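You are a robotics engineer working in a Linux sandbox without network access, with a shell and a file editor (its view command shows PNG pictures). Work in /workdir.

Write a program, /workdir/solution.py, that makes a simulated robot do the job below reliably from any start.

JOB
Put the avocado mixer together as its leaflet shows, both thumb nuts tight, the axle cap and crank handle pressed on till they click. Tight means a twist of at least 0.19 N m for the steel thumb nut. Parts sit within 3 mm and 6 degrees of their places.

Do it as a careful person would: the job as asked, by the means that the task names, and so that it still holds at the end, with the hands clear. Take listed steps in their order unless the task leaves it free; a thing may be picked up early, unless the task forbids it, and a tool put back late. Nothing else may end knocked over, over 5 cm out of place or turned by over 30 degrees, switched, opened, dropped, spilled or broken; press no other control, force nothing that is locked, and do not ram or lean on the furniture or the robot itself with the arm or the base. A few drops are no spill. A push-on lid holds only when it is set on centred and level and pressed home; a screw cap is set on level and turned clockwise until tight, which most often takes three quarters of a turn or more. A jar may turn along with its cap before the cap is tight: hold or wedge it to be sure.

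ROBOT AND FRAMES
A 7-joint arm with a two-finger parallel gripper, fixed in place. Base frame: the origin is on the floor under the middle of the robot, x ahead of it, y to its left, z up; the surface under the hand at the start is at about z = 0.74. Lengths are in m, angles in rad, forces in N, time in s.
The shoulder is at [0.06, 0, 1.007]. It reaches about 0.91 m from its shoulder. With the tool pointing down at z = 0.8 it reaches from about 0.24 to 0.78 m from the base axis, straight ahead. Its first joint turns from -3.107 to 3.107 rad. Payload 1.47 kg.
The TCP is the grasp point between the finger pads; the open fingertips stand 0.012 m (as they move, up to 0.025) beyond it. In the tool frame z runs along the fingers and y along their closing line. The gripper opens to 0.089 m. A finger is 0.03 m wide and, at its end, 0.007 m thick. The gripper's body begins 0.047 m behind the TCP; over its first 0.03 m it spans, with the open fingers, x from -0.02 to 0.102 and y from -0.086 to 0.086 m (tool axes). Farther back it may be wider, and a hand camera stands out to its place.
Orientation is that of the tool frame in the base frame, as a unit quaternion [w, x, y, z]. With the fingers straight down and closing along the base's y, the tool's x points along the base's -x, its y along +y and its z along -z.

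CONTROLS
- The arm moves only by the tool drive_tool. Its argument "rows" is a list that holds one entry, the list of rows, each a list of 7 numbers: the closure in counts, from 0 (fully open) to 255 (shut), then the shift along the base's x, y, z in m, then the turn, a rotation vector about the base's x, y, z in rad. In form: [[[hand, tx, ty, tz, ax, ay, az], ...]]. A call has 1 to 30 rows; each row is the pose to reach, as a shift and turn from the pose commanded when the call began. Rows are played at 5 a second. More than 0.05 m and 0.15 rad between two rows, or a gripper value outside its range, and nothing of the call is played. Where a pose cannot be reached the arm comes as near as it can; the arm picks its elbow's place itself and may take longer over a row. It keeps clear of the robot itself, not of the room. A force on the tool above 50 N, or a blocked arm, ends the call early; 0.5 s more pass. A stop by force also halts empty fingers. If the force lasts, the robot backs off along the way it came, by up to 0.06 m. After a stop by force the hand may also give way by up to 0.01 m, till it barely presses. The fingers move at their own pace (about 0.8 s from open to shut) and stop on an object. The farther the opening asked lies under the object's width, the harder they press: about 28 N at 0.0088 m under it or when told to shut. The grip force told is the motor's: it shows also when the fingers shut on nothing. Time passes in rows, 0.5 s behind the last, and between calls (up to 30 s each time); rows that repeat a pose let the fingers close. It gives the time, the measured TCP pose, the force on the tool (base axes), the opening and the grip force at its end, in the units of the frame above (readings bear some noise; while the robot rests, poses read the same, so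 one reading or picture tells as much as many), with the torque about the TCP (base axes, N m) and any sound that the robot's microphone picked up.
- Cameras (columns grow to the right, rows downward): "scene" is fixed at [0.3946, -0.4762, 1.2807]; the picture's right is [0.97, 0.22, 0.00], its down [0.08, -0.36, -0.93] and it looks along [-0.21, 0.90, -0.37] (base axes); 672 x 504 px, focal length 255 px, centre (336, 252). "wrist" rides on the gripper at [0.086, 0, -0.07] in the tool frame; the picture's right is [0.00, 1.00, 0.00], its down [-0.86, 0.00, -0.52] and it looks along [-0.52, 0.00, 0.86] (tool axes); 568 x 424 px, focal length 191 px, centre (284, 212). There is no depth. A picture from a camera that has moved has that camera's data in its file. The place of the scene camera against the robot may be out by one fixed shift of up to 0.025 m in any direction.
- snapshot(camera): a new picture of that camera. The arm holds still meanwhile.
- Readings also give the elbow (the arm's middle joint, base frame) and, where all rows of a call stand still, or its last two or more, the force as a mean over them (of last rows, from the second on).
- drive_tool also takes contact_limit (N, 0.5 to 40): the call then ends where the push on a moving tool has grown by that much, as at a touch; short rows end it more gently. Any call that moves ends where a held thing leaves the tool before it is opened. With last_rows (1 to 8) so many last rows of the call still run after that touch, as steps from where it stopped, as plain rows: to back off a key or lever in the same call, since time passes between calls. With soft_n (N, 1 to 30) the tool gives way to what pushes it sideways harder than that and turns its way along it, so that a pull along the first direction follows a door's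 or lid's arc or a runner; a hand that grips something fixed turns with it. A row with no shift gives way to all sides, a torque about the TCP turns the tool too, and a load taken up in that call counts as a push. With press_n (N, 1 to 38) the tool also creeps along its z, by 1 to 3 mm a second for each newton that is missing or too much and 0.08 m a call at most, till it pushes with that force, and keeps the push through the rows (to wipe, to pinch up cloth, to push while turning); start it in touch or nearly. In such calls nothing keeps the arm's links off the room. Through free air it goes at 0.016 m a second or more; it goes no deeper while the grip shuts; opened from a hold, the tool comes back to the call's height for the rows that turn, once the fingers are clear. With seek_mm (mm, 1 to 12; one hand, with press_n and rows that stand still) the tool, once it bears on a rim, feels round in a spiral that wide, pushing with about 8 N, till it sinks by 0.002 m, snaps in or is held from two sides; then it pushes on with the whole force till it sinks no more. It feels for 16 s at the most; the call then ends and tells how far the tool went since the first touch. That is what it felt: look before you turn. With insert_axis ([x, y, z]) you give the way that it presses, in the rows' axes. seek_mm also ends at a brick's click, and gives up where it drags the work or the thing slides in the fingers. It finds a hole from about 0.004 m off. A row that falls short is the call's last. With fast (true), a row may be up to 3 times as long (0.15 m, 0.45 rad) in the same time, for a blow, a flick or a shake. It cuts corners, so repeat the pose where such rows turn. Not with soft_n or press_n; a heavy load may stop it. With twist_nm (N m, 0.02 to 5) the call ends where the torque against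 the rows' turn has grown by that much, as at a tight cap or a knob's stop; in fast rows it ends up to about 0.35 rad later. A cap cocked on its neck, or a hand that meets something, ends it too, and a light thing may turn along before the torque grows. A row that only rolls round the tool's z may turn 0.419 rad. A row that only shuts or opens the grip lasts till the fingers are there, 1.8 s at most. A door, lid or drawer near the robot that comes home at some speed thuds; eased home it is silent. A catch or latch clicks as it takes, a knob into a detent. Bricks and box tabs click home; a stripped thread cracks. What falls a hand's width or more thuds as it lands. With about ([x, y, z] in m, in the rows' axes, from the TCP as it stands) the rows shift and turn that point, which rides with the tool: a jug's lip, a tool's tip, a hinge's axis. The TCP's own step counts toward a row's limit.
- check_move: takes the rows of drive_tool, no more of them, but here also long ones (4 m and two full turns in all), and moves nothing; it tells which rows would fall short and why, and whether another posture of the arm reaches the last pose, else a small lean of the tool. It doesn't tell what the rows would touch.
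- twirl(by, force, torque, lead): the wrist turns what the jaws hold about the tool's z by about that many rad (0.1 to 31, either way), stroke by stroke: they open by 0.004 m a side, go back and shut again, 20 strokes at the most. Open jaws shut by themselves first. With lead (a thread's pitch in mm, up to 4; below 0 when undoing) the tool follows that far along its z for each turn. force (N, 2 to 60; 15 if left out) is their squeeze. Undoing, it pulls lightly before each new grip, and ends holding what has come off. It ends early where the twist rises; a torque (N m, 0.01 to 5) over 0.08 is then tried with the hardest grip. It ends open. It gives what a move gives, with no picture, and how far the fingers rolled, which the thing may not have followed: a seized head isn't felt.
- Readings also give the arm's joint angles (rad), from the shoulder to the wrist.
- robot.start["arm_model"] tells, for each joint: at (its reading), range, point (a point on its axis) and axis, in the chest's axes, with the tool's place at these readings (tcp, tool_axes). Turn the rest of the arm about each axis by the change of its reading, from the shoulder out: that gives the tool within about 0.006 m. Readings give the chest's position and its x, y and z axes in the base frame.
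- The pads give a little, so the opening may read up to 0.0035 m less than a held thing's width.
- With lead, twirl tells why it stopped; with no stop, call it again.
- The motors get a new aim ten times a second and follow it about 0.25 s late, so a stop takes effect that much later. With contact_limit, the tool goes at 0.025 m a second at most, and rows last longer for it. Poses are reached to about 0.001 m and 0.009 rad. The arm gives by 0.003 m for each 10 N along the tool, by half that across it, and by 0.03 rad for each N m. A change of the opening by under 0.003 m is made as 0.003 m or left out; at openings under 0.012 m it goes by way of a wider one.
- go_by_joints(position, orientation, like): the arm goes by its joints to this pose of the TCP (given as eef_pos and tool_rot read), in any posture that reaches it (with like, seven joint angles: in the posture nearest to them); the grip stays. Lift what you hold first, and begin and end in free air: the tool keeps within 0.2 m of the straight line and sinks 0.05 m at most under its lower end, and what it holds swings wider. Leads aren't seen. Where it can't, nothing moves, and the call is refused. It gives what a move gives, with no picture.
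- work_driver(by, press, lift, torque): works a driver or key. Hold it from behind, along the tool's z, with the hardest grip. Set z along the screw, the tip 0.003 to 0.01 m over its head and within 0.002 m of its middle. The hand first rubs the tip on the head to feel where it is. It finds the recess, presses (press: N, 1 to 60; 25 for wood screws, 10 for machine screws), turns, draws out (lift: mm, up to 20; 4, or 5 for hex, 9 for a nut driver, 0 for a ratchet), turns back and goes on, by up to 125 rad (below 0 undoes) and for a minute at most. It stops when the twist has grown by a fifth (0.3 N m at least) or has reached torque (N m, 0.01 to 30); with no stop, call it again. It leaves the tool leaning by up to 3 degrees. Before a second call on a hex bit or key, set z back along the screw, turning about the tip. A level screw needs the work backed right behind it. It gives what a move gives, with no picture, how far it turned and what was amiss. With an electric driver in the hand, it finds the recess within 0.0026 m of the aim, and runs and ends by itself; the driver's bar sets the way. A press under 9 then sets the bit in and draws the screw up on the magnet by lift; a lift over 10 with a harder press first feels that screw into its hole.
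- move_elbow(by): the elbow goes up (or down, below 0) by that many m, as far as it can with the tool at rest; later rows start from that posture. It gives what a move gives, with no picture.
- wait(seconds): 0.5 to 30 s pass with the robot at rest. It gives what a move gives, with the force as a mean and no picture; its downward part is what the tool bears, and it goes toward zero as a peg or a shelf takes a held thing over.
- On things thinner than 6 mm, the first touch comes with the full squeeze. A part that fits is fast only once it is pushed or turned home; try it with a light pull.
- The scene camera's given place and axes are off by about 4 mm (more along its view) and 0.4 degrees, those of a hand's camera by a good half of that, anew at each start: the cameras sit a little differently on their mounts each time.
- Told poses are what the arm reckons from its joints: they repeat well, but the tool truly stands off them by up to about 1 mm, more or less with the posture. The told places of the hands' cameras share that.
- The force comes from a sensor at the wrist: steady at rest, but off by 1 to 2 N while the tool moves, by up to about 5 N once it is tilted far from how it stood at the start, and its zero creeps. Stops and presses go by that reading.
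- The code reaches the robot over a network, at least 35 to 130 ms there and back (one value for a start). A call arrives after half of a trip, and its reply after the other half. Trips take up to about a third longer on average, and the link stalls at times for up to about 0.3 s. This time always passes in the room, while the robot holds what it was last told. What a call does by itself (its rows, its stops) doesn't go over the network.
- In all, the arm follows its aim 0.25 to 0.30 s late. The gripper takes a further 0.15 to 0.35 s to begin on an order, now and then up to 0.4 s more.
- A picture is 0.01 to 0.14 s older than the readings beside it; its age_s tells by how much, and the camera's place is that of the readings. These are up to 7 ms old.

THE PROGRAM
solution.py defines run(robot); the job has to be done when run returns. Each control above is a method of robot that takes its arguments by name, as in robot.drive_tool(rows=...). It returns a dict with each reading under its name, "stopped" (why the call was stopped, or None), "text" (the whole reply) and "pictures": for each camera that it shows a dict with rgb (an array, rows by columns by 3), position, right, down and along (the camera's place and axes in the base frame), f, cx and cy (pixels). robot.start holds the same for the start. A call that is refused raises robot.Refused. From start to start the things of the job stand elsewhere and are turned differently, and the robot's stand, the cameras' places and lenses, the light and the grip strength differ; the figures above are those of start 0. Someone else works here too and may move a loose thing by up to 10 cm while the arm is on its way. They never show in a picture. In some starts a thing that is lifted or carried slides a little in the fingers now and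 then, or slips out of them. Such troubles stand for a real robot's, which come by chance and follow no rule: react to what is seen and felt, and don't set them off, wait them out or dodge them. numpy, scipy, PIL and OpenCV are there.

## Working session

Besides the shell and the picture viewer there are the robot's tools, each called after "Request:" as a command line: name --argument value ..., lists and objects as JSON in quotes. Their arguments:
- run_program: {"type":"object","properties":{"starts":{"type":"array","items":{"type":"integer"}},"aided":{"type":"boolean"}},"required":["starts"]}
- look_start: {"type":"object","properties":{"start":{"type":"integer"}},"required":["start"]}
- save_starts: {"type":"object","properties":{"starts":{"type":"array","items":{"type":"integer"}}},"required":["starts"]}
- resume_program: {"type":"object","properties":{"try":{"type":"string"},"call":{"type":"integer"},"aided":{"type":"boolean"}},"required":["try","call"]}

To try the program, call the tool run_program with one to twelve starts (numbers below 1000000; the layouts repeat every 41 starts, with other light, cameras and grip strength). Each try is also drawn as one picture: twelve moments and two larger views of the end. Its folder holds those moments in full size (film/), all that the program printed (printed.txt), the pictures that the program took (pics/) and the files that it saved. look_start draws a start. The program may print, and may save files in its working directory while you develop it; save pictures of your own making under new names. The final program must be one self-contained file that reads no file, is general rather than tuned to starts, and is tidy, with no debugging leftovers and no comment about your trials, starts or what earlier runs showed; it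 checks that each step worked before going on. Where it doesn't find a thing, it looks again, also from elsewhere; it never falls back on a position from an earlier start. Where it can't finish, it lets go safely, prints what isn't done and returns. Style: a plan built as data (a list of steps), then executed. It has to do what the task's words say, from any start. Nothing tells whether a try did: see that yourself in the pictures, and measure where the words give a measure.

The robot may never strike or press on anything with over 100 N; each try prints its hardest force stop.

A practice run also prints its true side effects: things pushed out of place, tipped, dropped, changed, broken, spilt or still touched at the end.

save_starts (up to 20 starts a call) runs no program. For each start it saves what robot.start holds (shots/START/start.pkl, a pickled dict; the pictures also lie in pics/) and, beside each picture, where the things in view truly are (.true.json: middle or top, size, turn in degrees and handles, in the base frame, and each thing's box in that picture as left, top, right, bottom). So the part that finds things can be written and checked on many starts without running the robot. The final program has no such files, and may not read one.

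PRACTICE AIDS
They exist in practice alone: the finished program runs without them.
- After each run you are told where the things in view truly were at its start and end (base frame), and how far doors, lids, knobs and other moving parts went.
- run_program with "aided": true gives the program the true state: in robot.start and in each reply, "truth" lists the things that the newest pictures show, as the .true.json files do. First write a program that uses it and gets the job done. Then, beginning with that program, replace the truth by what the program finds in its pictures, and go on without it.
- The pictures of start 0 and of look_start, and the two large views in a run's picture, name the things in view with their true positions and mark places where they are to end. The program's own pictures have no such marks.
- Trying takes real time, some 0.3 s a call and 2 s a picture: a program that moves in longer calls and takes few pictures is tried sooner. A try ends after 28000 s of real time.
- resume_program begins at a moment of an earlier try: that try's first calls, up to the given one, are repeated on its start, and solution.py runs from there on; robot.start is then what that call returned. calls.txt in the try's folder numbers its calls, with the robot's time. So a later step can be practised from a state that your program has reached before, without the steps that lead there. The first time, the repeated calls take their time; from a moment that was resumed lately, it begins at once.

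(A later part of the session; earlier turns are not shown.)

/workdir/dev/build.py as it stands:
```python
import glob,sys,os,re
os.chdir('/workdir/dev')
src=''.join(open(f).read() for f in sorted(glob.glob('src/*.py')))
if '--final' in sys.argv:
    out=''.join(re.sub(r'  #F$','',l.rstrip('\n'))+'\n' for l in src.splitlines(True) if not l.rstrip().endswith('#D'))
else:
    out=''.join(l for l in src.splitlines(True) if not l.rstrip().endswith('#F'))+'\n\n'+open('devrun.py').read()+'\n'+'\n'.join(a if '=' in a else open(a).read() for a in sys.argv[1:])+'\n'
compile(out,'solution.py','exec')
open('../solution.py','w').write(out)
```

```bash
cd /workdir/dev; cat src/80_skills.py
```

```text
# ---------------------------------------------------------------- doing the steps

SEATED = 1.5 * MM
THREAD = 1.1 * MM
TIGHT = 0.27


@dataclass
class Step:
    """A part goes straight down to a place (mm) on another. It first meets that part entry mm above the place.
    yaw: its turn (deg) on the stand; keyed: it has to match the hexagon that it goes on.
    finish: the Fitter's method that brings it home, from up to short mm above its place."""
    part: str
    onto: str
    place: tuple
    entry: float
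    yaw: float = 0
    keyed: bool = False
    finish: str = None
    short: float = 0


class Fitter:
    """Carries out the steps."""

    def __init__(self, robot):
        self.arm, self.bench = Arm(robot), Bench()
        self.pilot, self.planner = Pilot(self.arm, self.bench), Planner(self.bench)
        self.eye = Eye(self.pilot)

    def prepare(self):
        """Finds everything and brings the stand within reach, with its crank end to the robot."""
        arm, eye, stand = self.arm, self.eye, self.bench.stand
        arm.move(Pose(at_height(arm.aim.p, max(arm.aim.p[2], SURVEY_HEIGHT)), arm.aim.R))
        arm.unwind()
        eye.find_stand()
        eye.take_stock()
        eye.calibrate()
        eye.inspect(reach=8 * MM)
        for _ in range(9):
            pulls = plan_pulls(self.bench) if overreach(stand.pose) > 15 * MM else []
            log("pulls", "%.0f" % (overreach(stand.pose) / MM), [(side, round(angle / DEG)) for side, angle in pulls])  #D
            if not (pulls and self.drag(pulls)):
                break
        if abs(wrap(stand.pose.yaw - azimuth(stand.pose.p) + 150 * DEG)) > 90 * DEG:
            stand.pose = stand.pose.turned(UP * HALF)

    def drag(self, pulls):
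        """Makes the first few pulls at the stand. Returns whether a post could be held for them."""
        arm, stand, (side, first) = self.arm, self.bench.stand, pulls[0]
        shifts = [PULL * heading(angle) for _, angle in
                  itertools.takewhile(lambda pull: pull[0] == side and abs(wrap(pull[1] - first)) < 70 * DEG, pulls[:3])]
        tool = pulling_pose(self.bench, side, sum(shifts))
        if not tool:
            return False
        arm.order_opening(30 * MM)
        self.pilot.go_over(tool)
        if self.pilot.descend(tool, 5):
            arm.set_opening(0)
            zero, start = arm.rest(), arm.here.p
            path = [tool.shifted(shift) for shift in np.cumsum(shifts, 0)]
            arm.touch(path[-1], 20, path[:-1])
            log("   dragged", arm.force.round(1), arm.reply["ft_torque"], arm.stop[:40], "w %.1f" % (arm.opening / MM))  #D
            arm.push(0, zero)
            for _ in range(4):
                stand.pose = trailed(stand.pose, side, flat(arm.here.p - start) / 4)
            arm.set_opening(30 * MM)
        arm.lift(0.065)
        self.eye.inspect(reach=20 * MM)
        return True

    def pick(self, part, grasp):
        arm, pilot, tool = self.arm, self.pilot, part.pose @ grasp.tool
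        arm.order_opening(grasp.opened)
        pilot.go_over(tool)
        if not self.eye.still_there(part):
            raise Trouble("it has been moved")
        part.failed.append(tool)
        if not pilot.descend(tool, 5) and np.linalg.norm(arm.here.p - tool.p) > 2.5 * MM:
            raise Trouble("the fingers met something on their way down")
        miss = (tool.p - arm.here.p) @ tool.R * (1, 0, 1)
        arm.set_opening(0)
        log("   picked w %.1f" % (arm.opening / MM), (miss / MM).round(1), arm.force.round(1))  #D
        if not max(grasp.width - 4 * MM, 2 * MM) < arm.opening < grasp.width + 3 * MM:
            arm.set_opening(grasp.opened)
            raise Trouble("the fingers did not close on it as they should")
        pilot.carry(part, grasp, grasp.tool.inverse().shifted(miss))
        part.pose, part.handled = None, True
        if not arm.lift(0.028):
            raise Trouble("it does not come up")
        part.failed.pop()

    def let_go(self, opening):
        """Opens the fingers, and notes the part where it was."""
        part = self.pilot.part
        part.pose = self.arm.here @ self.pilot.hold
        part.last_seen = part.middle
        self.pilot.carry(None)
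        self.arm.set_opening(opening)

    def put_down(self, tool):
        """Sets the part in the fingers on the table, with the tool in that pose or higher."""
        grasp = self.pilot.grasp
        self.pilot.go_over(tool)
        self.pilot.descend(tool.shifted(-UP * 0.7 * MM), 4)
        self.let_go(grasp.opened)
        self.arm.lift(0.03)

    def fetch(self, part, step):
        """Picks a part up for its step, first setting it upright or nearer if need be. Returns the turn that it will have on its seat."""
        for moves in range(5):
            self.eye.locate(part)
            seat = self.seat_for(step)[0]
            plan = self.planner.to_seat(part, seat, step.entry * MM, MILD)
            if not plan and (part.home or (moves and part.pose.tilt < 25 * DEG)):
                plan = self.planner.to_seat(part, seat, step.entry * MM, STEEP)
            detour = None if plan or part.home else self.planner.to_table(part)
            plan = plan or detour or self.planner.to_seat(part, seat, step.entry * MM, STEEP)
            if not plan:
                break
            grasp, tool = plan
            self.pick(part, grasp)
            if not detour:
                return wrap((tool @ grasp.tool.inverse()).yaw - seat.yaw)
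            self.put_down(tool)
        raise Trouble("there is no way to take it to its place")

    def seat_for(self, step, spin=0.0):
        """A part's pose on its seat, and how far to the side of that its way down begins."""
        stand, onto, place = self.bench.stand, self.bench.parts[step.onto], np.array(step.place) * MM
        point = at_height(onto.pose(place), stand.pose((onto.seat or Pose())(place))[2])
        yaw = stand.pose.yaw + step.yaw * DEG
        yaw += wrap(onto.pose.yaw + HEX / 2 - yaw, HEX) if step.keyed else 0
        return upright(point, yaw + spin), flat(onto.pose.axis) * step.entry * MM

    def bring(self, step, spin):
        """Takes the part in the fingers over its seat and lowers it. Returns whether it went on."""
        pilot, eye = self.pilot, self.eye
        for look in range(2):
            seat, lead = self.seat_for(step, spin)
            pilot.go_over((seat @ pilot.hold.inverse()).shifted(lead + UP * (step.entry + 6) * MM))
            if eye.stand_stayed(eye.check_hold()) or look:
                break
            eye.inspect()
        return self.lower(step, seat @ pilot.hold.inverse(), lead)

    def lower(self, step, goal, lead):
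        arm, entry = self.arm, step.entry * MM

        def gap():
            return arm.here.p[2] - goal.p[2]

        def sink():
            return arm.touch(arm.aim.shifted(-UP * (gap() + 6 * MM)), 6)

        self.pilot.descend(goal.shifted(lead + UP * (entry + 5 * MM)), 6)
        zero = arm.rest()
        missed = arm.touch(goal.shifted(-UP * 6 * MM), 6, [goal.shifted(lead + UP * max(entry - 3 * MM, 0))])
        remedies = ["twist", "seek"] if step.keyed else ["seek"]
        for _ in range(12):
            log("   gap %.1f" % (gap() / MM), ((arm.here.p - goal.p)[:2] / MM).round(1), (arm.force - zero).round(1), "clicks", arm.clicks)  #D
            if missed or gap() < SEATED + step.short * MM:
                break
            before = gap()
            for _ in range(2):
                arm.push(10, zero)
            if before - gap() < 0.8 * MM:
                if not remedies:
                    break
                getattr(self, remedies.pop(0))(zero)
            missed = gap() > SEATED + step.short * MM and sink()
        if np.linalg.norm(arm.force - zero) > 3:
            arm.push(1, zero)
        return not missed and gap() < max(entry - 5 * MM, SEATED + step.short * MM)

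    def twist(self, zero):
        """Tries the part at other turns about its axis till it drops on its hexagon."""
        arm = self.arm
        arm.push(0, zero)
        start, axis = arm.aim, (arm.here @ self.pilot.hold).p
        for angle in (7, -7, 14, -14, 21, -21, 28, -28, 0):
            turned = start.turned(UP * angle * DEG, axis)
            if reachable(turned):
                arm.play(line(arm.aim, arm.aim.shifted(UP * 2 * MM)) + line(arm.aim.shifted(UP * 2 * MM), turned.shifted(UP * 2 * MM)))
                arm.touch(turned.shifted(-UP * 5 * MM), 6)
                log("   twist", angle, "%.1f" % ((arm.here.p[2] - start.p[2]) / MM))  #D
                if arm.here.p[2] < start.p[2] - 2.2 * MM:
                    return

    def seek(self, zero):
        self.arm.push(3, zero)
        self.arm.play([self.arm.aim] * 5, press_n=10, seek_mm=4, insert_axis=[0, 0, -1])
        log("   seek", self.arm.stop[:70])  #D
        self.arm.push(3, zero)

    def press(self, part, opening, clicks=None):
        """Presses a part down with the fingertips till it is home or, if a count is given, clicks once more."""
        arm, home = self.arm, self.bench.stand.pose(part.seat(part.shape.peak))
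        arm.lift(0.02)
        tool = self.planner.to_press(at_height(home, part.top[2]), opening)
        if not tool:
            raise Trouble("there is no room to press it home")
        arm.set_opening(opening)
        self.pilot.go_over(tool)
        self.pilot.descend(tool.shifted(UP * 5 * MM), 6)
        zero, force, done = arm.rest(), 14, False
        arm.touch(tool.shifted(-UP * 15 * MM), 5)
        for _ in range(30):
            before = arm.here.p[2]
            arm.push(force, zero)
            gap = arm.here.p[2] - tool.p[2] + part.top[2] - home[2]
            log("   press", force, "gap %.1f" % (gap / MM), (arm.force - zero).round(1), "clicks", arm.clicks)  #D
            stalled = before - arm.here.p[2] < 0.4 * MM and (arm.force - zero)[2] > force - 4
            done = arm.clicks > clicks if clicks is not None else stalled and gap < 0.3 * MM
            if done or (stalled and force > 40):
                break
            force += 7 * stalled
        arm.push(0, zero)
        part.pose = self.bench.stand.pose @ part.seat
        return done

    def press_in(self, part, clicks):
        self.press(part, 13.5 * MM)

    def click_on(self, part, clicks):
        if self.arm.clicks == clicks and not self.press(part, 0, clicks):
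            raise Trouble("it did not click")

    def screw_on(self, nut, clicks):
        """Turns a nut down in strokes, each as long as there is room for, and tightens it."""
        arm, stroke = self.arm, self.planner.to_screw(nut)
        if not stroke:
            raise Trouble("there is no room to turn it")
        (start, angle), axis = stroke, self.bench.stand.pose(nut.seat.p)
        opened, swing = (nut.grips[0].width + 7) * MM, 0.35 if start.axis[2] < -0.999 else 0.14
        log("   stroke %.0f from %.0f lean %.0f" % (angle / DEG, wrist_turn(start) / DEG, 180 - start.tilt / DEG))  #D

        def strokes(first, last, step, sink=0.0):
            angles = np.linspace(first, last, int(np.ceil(abs(last - first) / step)) + 1)[1:]
            return [start.turned(-UP * a, axis).shifted(-UP * sink * (0.6 + a / FULL)) for a in angles]

        def turn_on(by, step, torque):
            """One stroke. Returns the angle at which the torque stopped it, or None."""
            nonlocal start, axis
            zero = arm.rest()
            arm.set_opening(0)
            if arm.opening < 22 * MM:
                raise Trouble("it is not on its post")
            centring = flat(arm.rest() - zero) / SIDE_STIFFNESS
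            start, axis = start.shifted(centring), axis + centring
            arm.play(strokes(0, by, step, THREAD), twist_nm=torque)
            gone, stopped = wrap(lean_of(start)[1] - lean_of(arm.aim)[1] - by / 2) + by / 2, "torque" in arm.stop
            log("   turn %.0f" % (gone / DEG), torque, stopped, arm.reply["ft_torque"][2], (arm.force - zero).round(1), (centring / MM).round(1))  #D
            arm.set_opening(opened)
            arm.follow(strokes(max(gone, 0.01), 0, swing))
            return gone if stopped else None

        arm.lift(0.015)
        self.pilot.go_over(start)
        if not self.pilot.descend(start, 5):
            raise Trouble("the fingers met something beside it")
        turned = 0
        while turned < 10 * FULL:
            stop = turn_on(angle, swing, 0.11)
            turned += angle if stop is None else stop + 0.2
            if stop is not None:
                stops = [turn_on(min(angle, 50 * DEG), 0.06, TIGHT) for _ in range(2)]
                if stops[1] is not None or turn_on(min(angle, 30 * DEG), 0.06, TIGHT - 0.05) is not None:
                    nut.pose = self.bench.stand.pose @ nut.seat
                    return
                turned += 2
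        raise Trouble("it does not get tight")

    def fit(self, step):
        """Does one step and checks it."""
        arm, part, stand = self.arm, self.bench.parts[step.part], self.bench.stand
        clicks = arm.clicks
        if not part.seat:
            spin = self.fetch(part, step)
            for attempt in range(3):
                clicks = arm.clicks
                if self.bring(step, spin):
                    break
                arm.lift(0.015)
                self.eye.inspect(stand.pose.inverse()(self.seat_for(step)[0].p)[0], 5 * MM)
            else:
                raise Trouble("it does not go on")
            self.let_go(self.pilot.grasp.eased)
            part.seat = stand.pose.inverse() @ upright(self.seat_for(step)[0].p, part.pose.yaw)
        if step.finish:
            getattr(self, step.finish)(part, clicks)
        arm.lift(0.025)
        views = self.eye.inspect(0.7 * part.seat.p[0])
        guide, seat = part.pose, upright(stand.pose(part.seat.p), part.pose.yaw)
        if not self.eye.seated(part, seat, views):
            part.seat = None
            raise Trouble("it does not sit in its place")
        part.pose = guide if part.name in GUIDES else seat

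    def recover(self):
        """Frees the hand after a trouble: a part that is still held is set down on a bare spot."""
        arm, pilot, part = self.arm, self.pilot, self.pilot.part
        if part and not arm.held_width:
            part.last_seen = arm.here.p
            pilot.carry(None)
        elif part:
            arm.lift(0.02)
            tool = self.planner.out_of_hand(part, pilot.grasp, arm.here.p)
            if tool:
                self.put_down(tool)
        arm.lift(0.02)

    def withdraw(self):
        """Takes the empty hand up and back from the mixer."""
        arm = self.arm
        if self.pilot.part:
            raise Trouble("a part is still in the fingers")
        outward = azimuth(arm.aim.p)
        self.pilot.go(pointing_down(at_height(SHOULDER + 0.38 * heading(outward), SURVEY_HEIGHT), outward))
```

```bash
cd /workdir/dev; python build.py STOP=3; ls ../runs | tail -5
```

```text
013_start0
014_start0
015_start0
016_start0
017_start0
```

Request:
run_program --starts '[0]' --aided true

```text
start 0: the program ran to its end; ended at 182 s after 99 calls; force stops 0; side effects: none; picture: runs/018_start0/film.png
truly, at the start (base frame, m): mixer stand middle [0.415, 0.445, 0.831], turned -59.0 degrees; mixer bowl middle [0.3, 0.689, 0.778], turned 84.0 degrees; splash guard middle [0.546, 0.288, 0.751], turned -46.0 degrees; mashing paddle middle [0.108, 0.57, 0.82], turned -39.0 degrees; gear deck middle [0.331, 0.338, 0.761], turned -46.0 degrees; top plate middle [0.277, 0.287, 0.758], turned -46.0 degrees; short axle middle [0.444, 0.193, 0.772], turned -69.0 degrees; crank axle middle [0.462, 0.149, 0.791], turned -69.0 degrees; brass bushing middle [0.477, 0.007, 0.749], turned -86.0 degrees; double gear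 middle [0.164, 0.292, 0.758], turned -137.0 degrees; drive gear middle [0.352, 0.108, 0.758], turned 41.0 degrees; spacer sleeve middle [0.452, 0.055, 0.759], turned -12.0 degrees; spacer sleeve middle [0.568, 0.172, 0.759], turned 130.0 degrees; crank arm middle [-0.043, 0.499, 0.755], turned -127.0 degrees; steel thumb nut middle [0.667, 0.169, 0.747], turned -121.0 degrees; steel thumb nut middle [0.549, 0.071, 0.747], turned -136.0 degrees
truly, at the end (base frame, m): mixer stand middle [0.415, 0.445, 0.831], turned -59.0 degrees; mixer bowl middle [0.415, 0.445, 0.788], turned 145.0 degrees; splash guard middle [0.415, 0.445, 0.831], turned -30.0 degrees; mashing paddle middle [0.415, 0.445, 0.824], turned -59.0 degrees; gear deck middle [0.331, 0.338, 0.761], turned -46.0 degrees; top plate middle [0.277, 0.287, 0.758], turned -46.0 degrees; short axle middle [0.444, 0.193, 0.772], turned -69.0 degrees; crank axle middle [0.462, 0.149, 0.791], turned -69.0 degrees; brass bushing middle [0.477, 0.007, 0.749], turned -86.0 degrees; double gear middle [0.164, 0.292, 0.758], turned -137.0 degrees; drive gear middle [0.352, 0.108, 0.758], turned 41.0 degrees; spacer sleeve middle [0.452, 0.055, 0.759], turned -12.0 degrees; spacer sleeve middle [0.568, 0.172, 0.759], turned 130.0 degrees; crank arm middle [-0.043, 0.499, 0.755], turned -127.0 degrees; steel thumb nut middle [0.667, 0.169, 0.747], turned -121.0 degrees; steel thumb nut middle [0.549, 0.071, 0.747], turned -136.0 degrees
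```

```bash
cd /workdir/runs/018_start0; cat log.txt; cat printed.txt | tail
```

```text
   search top plate 0.63
calibration [-2.64 -0.14  0.86] [-3.1  2.7  0.7] missing []
   stand jump 0.3 fit 0.63
pulls 0 []
== 0 bowl call 36 t=70 cpu=21
   search bowl 0.62
   located c40 p17 [0.301 0.688 0.776] r 0.73 fit 0.74 ERR [ 0.7 -0.6 -1.5] tilt 0/0
   plan bowl 7 0.1 pitch -0 4.5 [ 27.2 -47.   64.5] roll -37 44
   there? 0.75 of 0.75, fit 0.74 [-0.8  0.   0. ]
   picked w 4.3 [-0.2 -0.  -0.4] [0.  0.2 0.1]
   hold 0.73 0.73 [-0.  -0.2 -0.8] [-0.  -0.2 -0.8] [-0.5 -0.1 -0. ] [-0.5 -0.1 -0. ]
   in hand c47 p19 ERR [-0.3  0.  -0.9] tilt 1/1
   stand stayed? 0.54 of 0.63
   gap -1.3 [ 0.8 -0.2] [ 0.2 -0.3  0.9] clicks 0
   stand jump 0.4 fit 0.60
   seated? 0.78 0.74 [ 0.3  0.1 -0.8] [-4.  -1.5  1.2] tilt 0.3
   seat c57 p21 ERR [ 0.3 -0.4 -0. ] tilt 0/0 stand ERR [ 0.3 -0.4 -0. ] tilt 0/0 dyaw -0.1
== 1 paddle call 57 t=108 cpu=22
   located c61 p23 [0.109 0.57  0.82 ] r 0.57 fit 0.70 ERR [0.7 0.1 0. ] tilt 0/0 dyaw -0.3
   plan paddle 7 0.1 pitch 0 8.66 [  0.    0.  128.5] roll -34 -20
   there? 0.58 of 0.58, fit 0.70 [0. 0. 0.]
   picked w 8.4 [-0.1  0.   0.4] [ 0.1 -0.   0.1]
   hold 0.53 0.53 [0.4 0.8 0.2] [-0.5  0.8  1.5] [-0.   0.   0.2] [0.  0.3 0.2]
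   in hand c68 p25 ERR [-0.7  0.2 -0.4] tilt 0/0 dyaw 0.3
   stand stayed? 0.54 of 0.60
   gap -0.3 [0.4 0.7] [-0.4 -0.3  1.7] clicks 0
   stand jump 0.2 fit 0.58
   seated? 0.71 0.71 [ 0.5  0.4 -0.3] [ 0.5  0.4 -0.2] tilt 0.2
   seat c77 p27 ERR [ 0.2 -0.4 -0. ] tilt 0/0 dyaw -0.5 stand ERR [ 0.2 -0.4 -0. ] tilt 0/0 dyaw -0.1
== 2 splash guard call 77 t=143 cpu=24
   search splash guard 0.60
   located c82 p29 [0.546 0.288 0.751] r 0.57 fit 0.73 ERR [ 0.2 -0.   0.5] tilt 0/0
   plan splash guard 7 1.0 pitch 0 26 [ 0.   0.  16.8] roll -1 -5
   there? 0.76 of 0.76, fit 0.73 [0. 0. 0.]
   picked w 25.9 [-0.3  0.  -0.2] [0.  0.  0.4]
   hold 0.67 0.67 [-0.2  0.3  0.7] [-0.2  0.3  0.7] [-0.2 -0.7 -0. ] [-0.2 -0.7 -0. ]
   in hand c90 p31 ERR [ 1.1 -0.1  0.7] tilt 0/0
   stand stayed? 0.50 of 0.58
   gap -0.1 [-0.2  0.9] [-0.2 -0.3  0.6] clicks 0
   stand jump 0.3 fit 0.55
   seated? 0.76 0.75 [ 0.  -0.1 -0.5] [ 0.  -0.1 -0.5] tilt 0.1
   seat c99 p33 ERR [ 0.6 -0.1  0.5] tilt 0/0 stand ERR [ 0.2 -0.3 -0. ] tilt 0/0 dyaw -0.0
== 3 gear deck call 99 t=182 cpu=25
```

```bash
cd /workdir/dev; python build.py
```

```text
(no output)
```

Request:
run_program --starts '[0,1,2,6]' --aided true

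```text
start 0: the program ran to its end; ended at 1312 s after 815 calls; force stops 0; side effects: none; picture: runs/019_start0/film.png
truly, at the start (base frame, m): mixer stand middle [0.415, 0.445, 0.831], turned -59.0 degrees; mixer bowl middle [0.3, 0.689, 0.778], turned 84.0 degrees; splash guard middle [0.546, 0.288, 0.751], turned -46.0 degrees; mashing paddle middle [0.108, 0.57, 0.82], turned -39.0 degrees; gear deck middle [0.331, 0.338, 0.761], turned -46.0 degrees; top plate middle [0.277, 0.287, 0.758], turned -46.0 degrees; short axle middle [0.444, 0.193, 0.772], turned -69.0 degrees; crank axle middle [0.462, 0.149, 0.791], turned -69.0 degrees; brass bushing middle [0.477, 0.007, 0.749], turned -86.0 degrees; double gear middle [0.164, 0.292, 0.758], turned -137.0 degrees; drive gear middle [0.352, 0.108, 0.758], turned 41.0 degrees; spacer sleeve middle [0.452, 0.055, 0.759], turned -12.0 degrees; spacer sleeve middle [0.568, 0.172, 0.759], turned 130.0 degrees; crank arm middle [-0.043, 0.499, 0.755], turned -127.0 degrees; steel thumb nut middle [0.667, 0.169, 0.747], turned -121.0 degrees; steel thumb nut middle [0.549, 0.071, 0.747], turned -136.0 degrees
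truly, at the end (base frame, m): mixer stand middle [0.415, 0.445, 0.831], turned -59.0 degrees; mixer bowl middle [0.415, 0.445, 0.788], turned 147.0 degrees; splash guard middle [0.416, 0.445, 0.831], turned -30.0 degrees; mashing paddle middle [0.415, 0.445, 0.824], turned -66.0 degrees; gear deck middle [0.415, 0.444, 0.858], turned -59.0 degrees; top plate middle [0.414, 0.445, 0.905], turned -59.0 degrees; double gear middle [0.431, 0.417, 0.882], turned -107.0 degrees; drive gear middle [0.447, 0.39, 0.883], turned 85.0 degrees; spacer sleeve middle [0.466, 0.359, 0.883], turned -139.0 degrees; crank arm middle [0.422, 0.403, 0.928], turned 152.0 degrees; steel thumb nut middle [0.466, 0.359, 0.914], turned -41.0 degrees; axle cap middle [0.249, 0.202, 0.747], turned -19.0 degrees; crank handle middle [0.397, 0.416, 0.95], turned 135.0 degrees; plate rest middle [0.303, 0.312, 0.747], turned -46.0 degrees; axle holder middle [0.453, 0.171, 0.748], turned -69.0 degrees; peg board middle [0.117, 0.527, 0.754], turned -39.0 degrees
[small gear c213]   TROUBLE it has been moved
[handle c719]   TROUBLE it did not click
[handle c743]   TROUBLE it did not click
[handle c766]   TROUBLE it did not click
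[handle c789]   TROUBLE it did not click
[handle c813]   TROUBLE it did not click
t=1312 calls=815 cpu=57 mem=290M
Stopped at the handle: it did not click. Not fitted: handle, cap.

start 1: the program ran to its end; ended at 523 s after 250 calls; force stops 0; side effects: none; picture: runs/019_start1/film.png
truly, at the start (base frame, m): mixer stand middle [0.644, 0.439, 0.831], turned -97.0 degrees; mixer bowl middle [0.461, 0.562, 0.778], turned 47.0 degrees; splash guard middle [0.754, 0.16, 0.751], turned -43.0 degrees; mashing paddle middle [0.291, 0.442, 0.82], turned -45.0 degrees; gear deck middle [0.538, 0.249, 0.756], turned -36.0 degrees; top plate middle [0.454, 0.2, 0.758], turned -56.0 degrees; short axle middle [0.608, 0.077, 0.772], turned -48.0 degrees; crank axle middle [0.64, 0.042, 0.791], turned -48.0 degrees; brass bushing middle [0.594, 0.024, 0.749], turned 138.0 degrees; small gear middle [0.208, 0.338, 0.75], turned -107.0 degrees; double gear middle [0.298, 0.546, 0.758], turned 64.0 degrees; drive gear middle [0.15, 0.466, 0.758], turned -179.0 degrees; spacer sleeve middle [0.652, -0.02, 0.759], turned -43.0 degrees; spacer sleeve middle [0.6, -0.053, 0.759], turned -142.0 degrees; crank arm middle [0.254, 0.263, 0.755], turned -60.0 degrees; steel thumb nut middle [0.374, 0.152, 0.747], turned -92.0 degrees
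truly, at the end (base frame, m): mixer stand middle [0.542, 0.393, 0.831], turned -55.0 degrees; mixer bowl middle [0.542, 0.392, 0.788], turned -36.0 degrees; splash guard middle [0.542, 0.393, 0.831], turned -18.0 degrees; mashing paddle middle [0.542, 0.392, 0.824], turned -55.0 degrees; gear deck middle [0.691, 0.449, 0.746], turned 111.0 degrees; top plate middle [0.457, 0.204, 0.758], turned -52.0 degrees; short axle middle [0.608, 0.077, 0.772], turned -48.0 degrees; crank axle middle [0.64, 0.042, 0.791], turned -48.0 degrees; brass bushing middle [0.594, 0.024, 0.749], turned 138.0 degrees; small gear middle [0.208, 0.338, 0.75], turned -107.0 degrees; double gear middle [0.298, 0.546, 0.758], turned 64.0 degrees; drive gear middle [0.15, 0.466, 0.758], turned -179.0 degrees; spacer sleeve middle [0.652, -0.02, 0.759], turned -43.0 degrees; spacer sleeve middle [0.6, -0.053, 0.759], turned -142.0 degrees; crank arm middle [0.254, 0.263, 0.755], turned -60.0 degrees; steel thumb nut middle [0.374, 0.152, 0.747], turned -92.0 degrees
[gear deck c191]   TROUBLE it does not sit in its place
[gear deck c225]   TROUBLE it does not sit in its place
[gear deck c238]   TROUBLE there is no way to take it to its place
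[gear deck c243]   TROUBLE there is no way to take it to its place
[gear deck c248]   TROUBLE there is no way to take it to its place
t=523 calls=250 cpu=51 mem=292M
Stopped at the gear deck: there is no way to take it to its place. Not fitted: gear deck, bushing, short axle, crank axle, small gear, double gear, drive gear, first sleeve, second sleeve, top plate, first nut, second nut, crank arm, handle, cap.

start 2: the program ran to its end; ended at 887 s after 390 calls; force stops 0; side effects: none; picture: runs/019_start2/film.png
truly, at the start (base frame, m): mixer stand middle [0.46, 0.435, 0.831], turned -46.0 degrees; mixer bowl middle [0.518, 0.66, 0.778], turned 71.0 degrees; splash guard middle [0.633, 0.279, 0.751], turned -45.0 degrees; mashing paddle middle [0.184, 0.548, 0.82], turned -45.0 degrees; gear deck middle [0.406, 0.329, 0.761], turned -41.0 degrees; top plate middle [0.357, 0.273, 0.758], turned -41.0 degrees; short axle middle [0.527, 0.221, 0.772], turned -26.0 degrees; crank axle middle [0.57, 0.2, 0.791], turned -26.0 degrees; brass bushing middle [0.708, 0.08, 0.749], turned -151.0 degrees; small gear middle [0.217, 0.69, 0.75], turned 158.0 degrees; double gear middle [0.131, 0.421, 0.758], turned -111.0 degrees; drive gear middle [0.287, 0.418, 0.757], turned 84.0 degrees; spacer sleeve middle [0.607, 0.04, 0.759], turned -81.0 degrees; spacer sleeve middle [0.742, 0.177, 0.759], turned -132.0 degrees; crank arm middle [0.049, 0.574, 0.749], turned -174.0 degrees; steel thumb nut middle [0.359, 0.178, 0.747], turned -60.0 degrees
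truly, at the end (base frame, m): mixer stand middle [0.46, 0.435, 0.831], turned -46.0 degrees; mixer bowl middle [0.46, 0.436, 0.788], turned -168.0 degrees; splash guard middle [0.633, 0.279, 0.751], turned -45.0 degrees; mashing paddle middle [0.184, 0.548, 0.82], turned -46.0 degrees; gear deck middle [0.406, 0.329, 0.761], turned -41.0 degrees; top plate middle [0.357, 0.273, 0.758], turned -41.0 degrees; short axle middle [0.527, 0.221, 0.772], turned -26.0 degrees; crank axle middle [0.57, 0.2, 0.791], turned -26.0 degrees; brass bushing middle [0.708, 0.08, 0.749], turned -151.0 degrees; small gear middle [0.217, 0.69, 0.75], turned 158.0 degrees; double gear middle [0.131, 0.421, 0.758], turned -111.0 degrees; drive gear middle [0.287, 0.418, 0.757], turned 84.0 degrees; spacer sleeve middle [0.607, 0.04, 0.759], turned -81.0 degrees; spacer sleeve middle [0.742, 0.177, 0.759], turned -132.0 degrees; crank arm middle [0.049, 0.574, 0.749], turned -174.0 degrees; steel thumb nut middle [0.359, 0.178, 0.747], turned -60.0 degrees
[paddle c65]   TROUBLE it slipped out of the fingers
[paddle c144]   TROUBLE it is nowhere to be seen
[paddle c227]   TROUBLE it is nowhere to be seen
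[paddle c308]   TROUBLE it is nowhere to be seen
[paddle c388]   TROUBLE it is nowhere to be seen
t=887 calls=390 cpu=262 mem=309M
Stopped at the paddle: it is nowhere to be seen. Not fitted: paddle, splash guard, gear deck, bushing, short axle, crank axle, small gear, double gear, drive gear, first sleeve, second sleeve, top plate, first nut, second nut, crank arm, handle, cap.

start 6: the program ran to its end; ended at 1308 s after 780 calls; force stops 0; side effects: none; picture: runs/019_start6/film.png
truly, at the start (base frame, m): mixer stand middle [0.485, 0.412, 0.831], turned -47.0 degrees; mixer bowl middle [0.461, 0.646, 0.778], turned 45.0 degrees; splash guard middle [0.672, 0.28, 0.751], turned -49.0 degrees; mashing paddle middle [0.184, 0.548, 0.82], turned -45.0 degrees; gear deck middle [0.385, 0.353, 0.761], turned -43.0 degrees; top plate middle [0.334, 0.299, 0.758], turned -43.0 degrees; short axle middle [0.495, 0.235, 0.772], turned -33.0 degrees; crank axle middle [0.535, 0.209, 0.791], turned -33.0 degrees; brass bushing middle [0.433, 0.1, 0.749], turned -124.0 degrees; small gear middle [0.116, 0.444, 0.75], turned -117.0 degrees; double gear middle [0.18, 0.34, 0.758], turned -167.0 degrees; drive gear middle [0.199, 0.453, 0.768], turned 26.0 degrees; spacer sleeve middle [0.786, 0.174, 0.759], turned -128.0 degrees; spacer sleeve middle [0.391, 0.131, 0.759], turned -82.0 degrees; crank arm middle [0.342, 0.547, 0.755], turned 112.0 degrees; steel thumb nut middle [0.606, 0.011, 0.747], turned -146.0 degrees
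truly, at the end (base frame, m): mixer stand middle [0.485, 0.412, 0.831], turned -47.0 degrees; mixer bowl middle [0.486, 0.411, 0.788], turned -180.0 degrees; splash guard middle [0.485, 0.412, 0.831], turned -29.0 degrees; gear deck middle [0.486, 0.411, 0.858], turned -47.0 degrees; top plate middle [0.485, 0.412, 0.905], turned -47.0 degrees; double gear middle [0.507, 0.388, 0.882], turned -124.0 degrees; spacer sleeve middle [0.417, 0.485, 0.883], turned -85.0 degrees; crank arm middle [0.501, 0.374, 0.928], turned 162.0 degrees; steel thumb nut middle [0.417, 0.484, 0.914], turned -114.0 degrees; steel thumb nut middle [0.553, 0.339, 0.914], turned 101.0 degrees; axle cap middle [0.571, 0.245, 0.747], turned 71.0 degrees; crank handle middle [0.475, 0.383, 0.95], turned -154.0 degrees; plate rest middle [0.359, 0.326, 0.747], turned -43.0 degrees; axle holder middle [0.515, 0.222, 0.748], turned -34.0 degrees; peg board middle [0.189, 0.504, 0.754], turned -45.0 degrees
[handle c682]   TROUBLE it did not click
[handle c705]   TROUBLE it did not click
[handle c729]   TROUBLE it did not click
[handle c754]   TROUBLE it did not click
[handle c778]   TROUBLE it did not click
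t=1308 calls=780 cpu=59 mem=272M
Stopped at the handle: it did not click. Not fitted: handle, cap.
```

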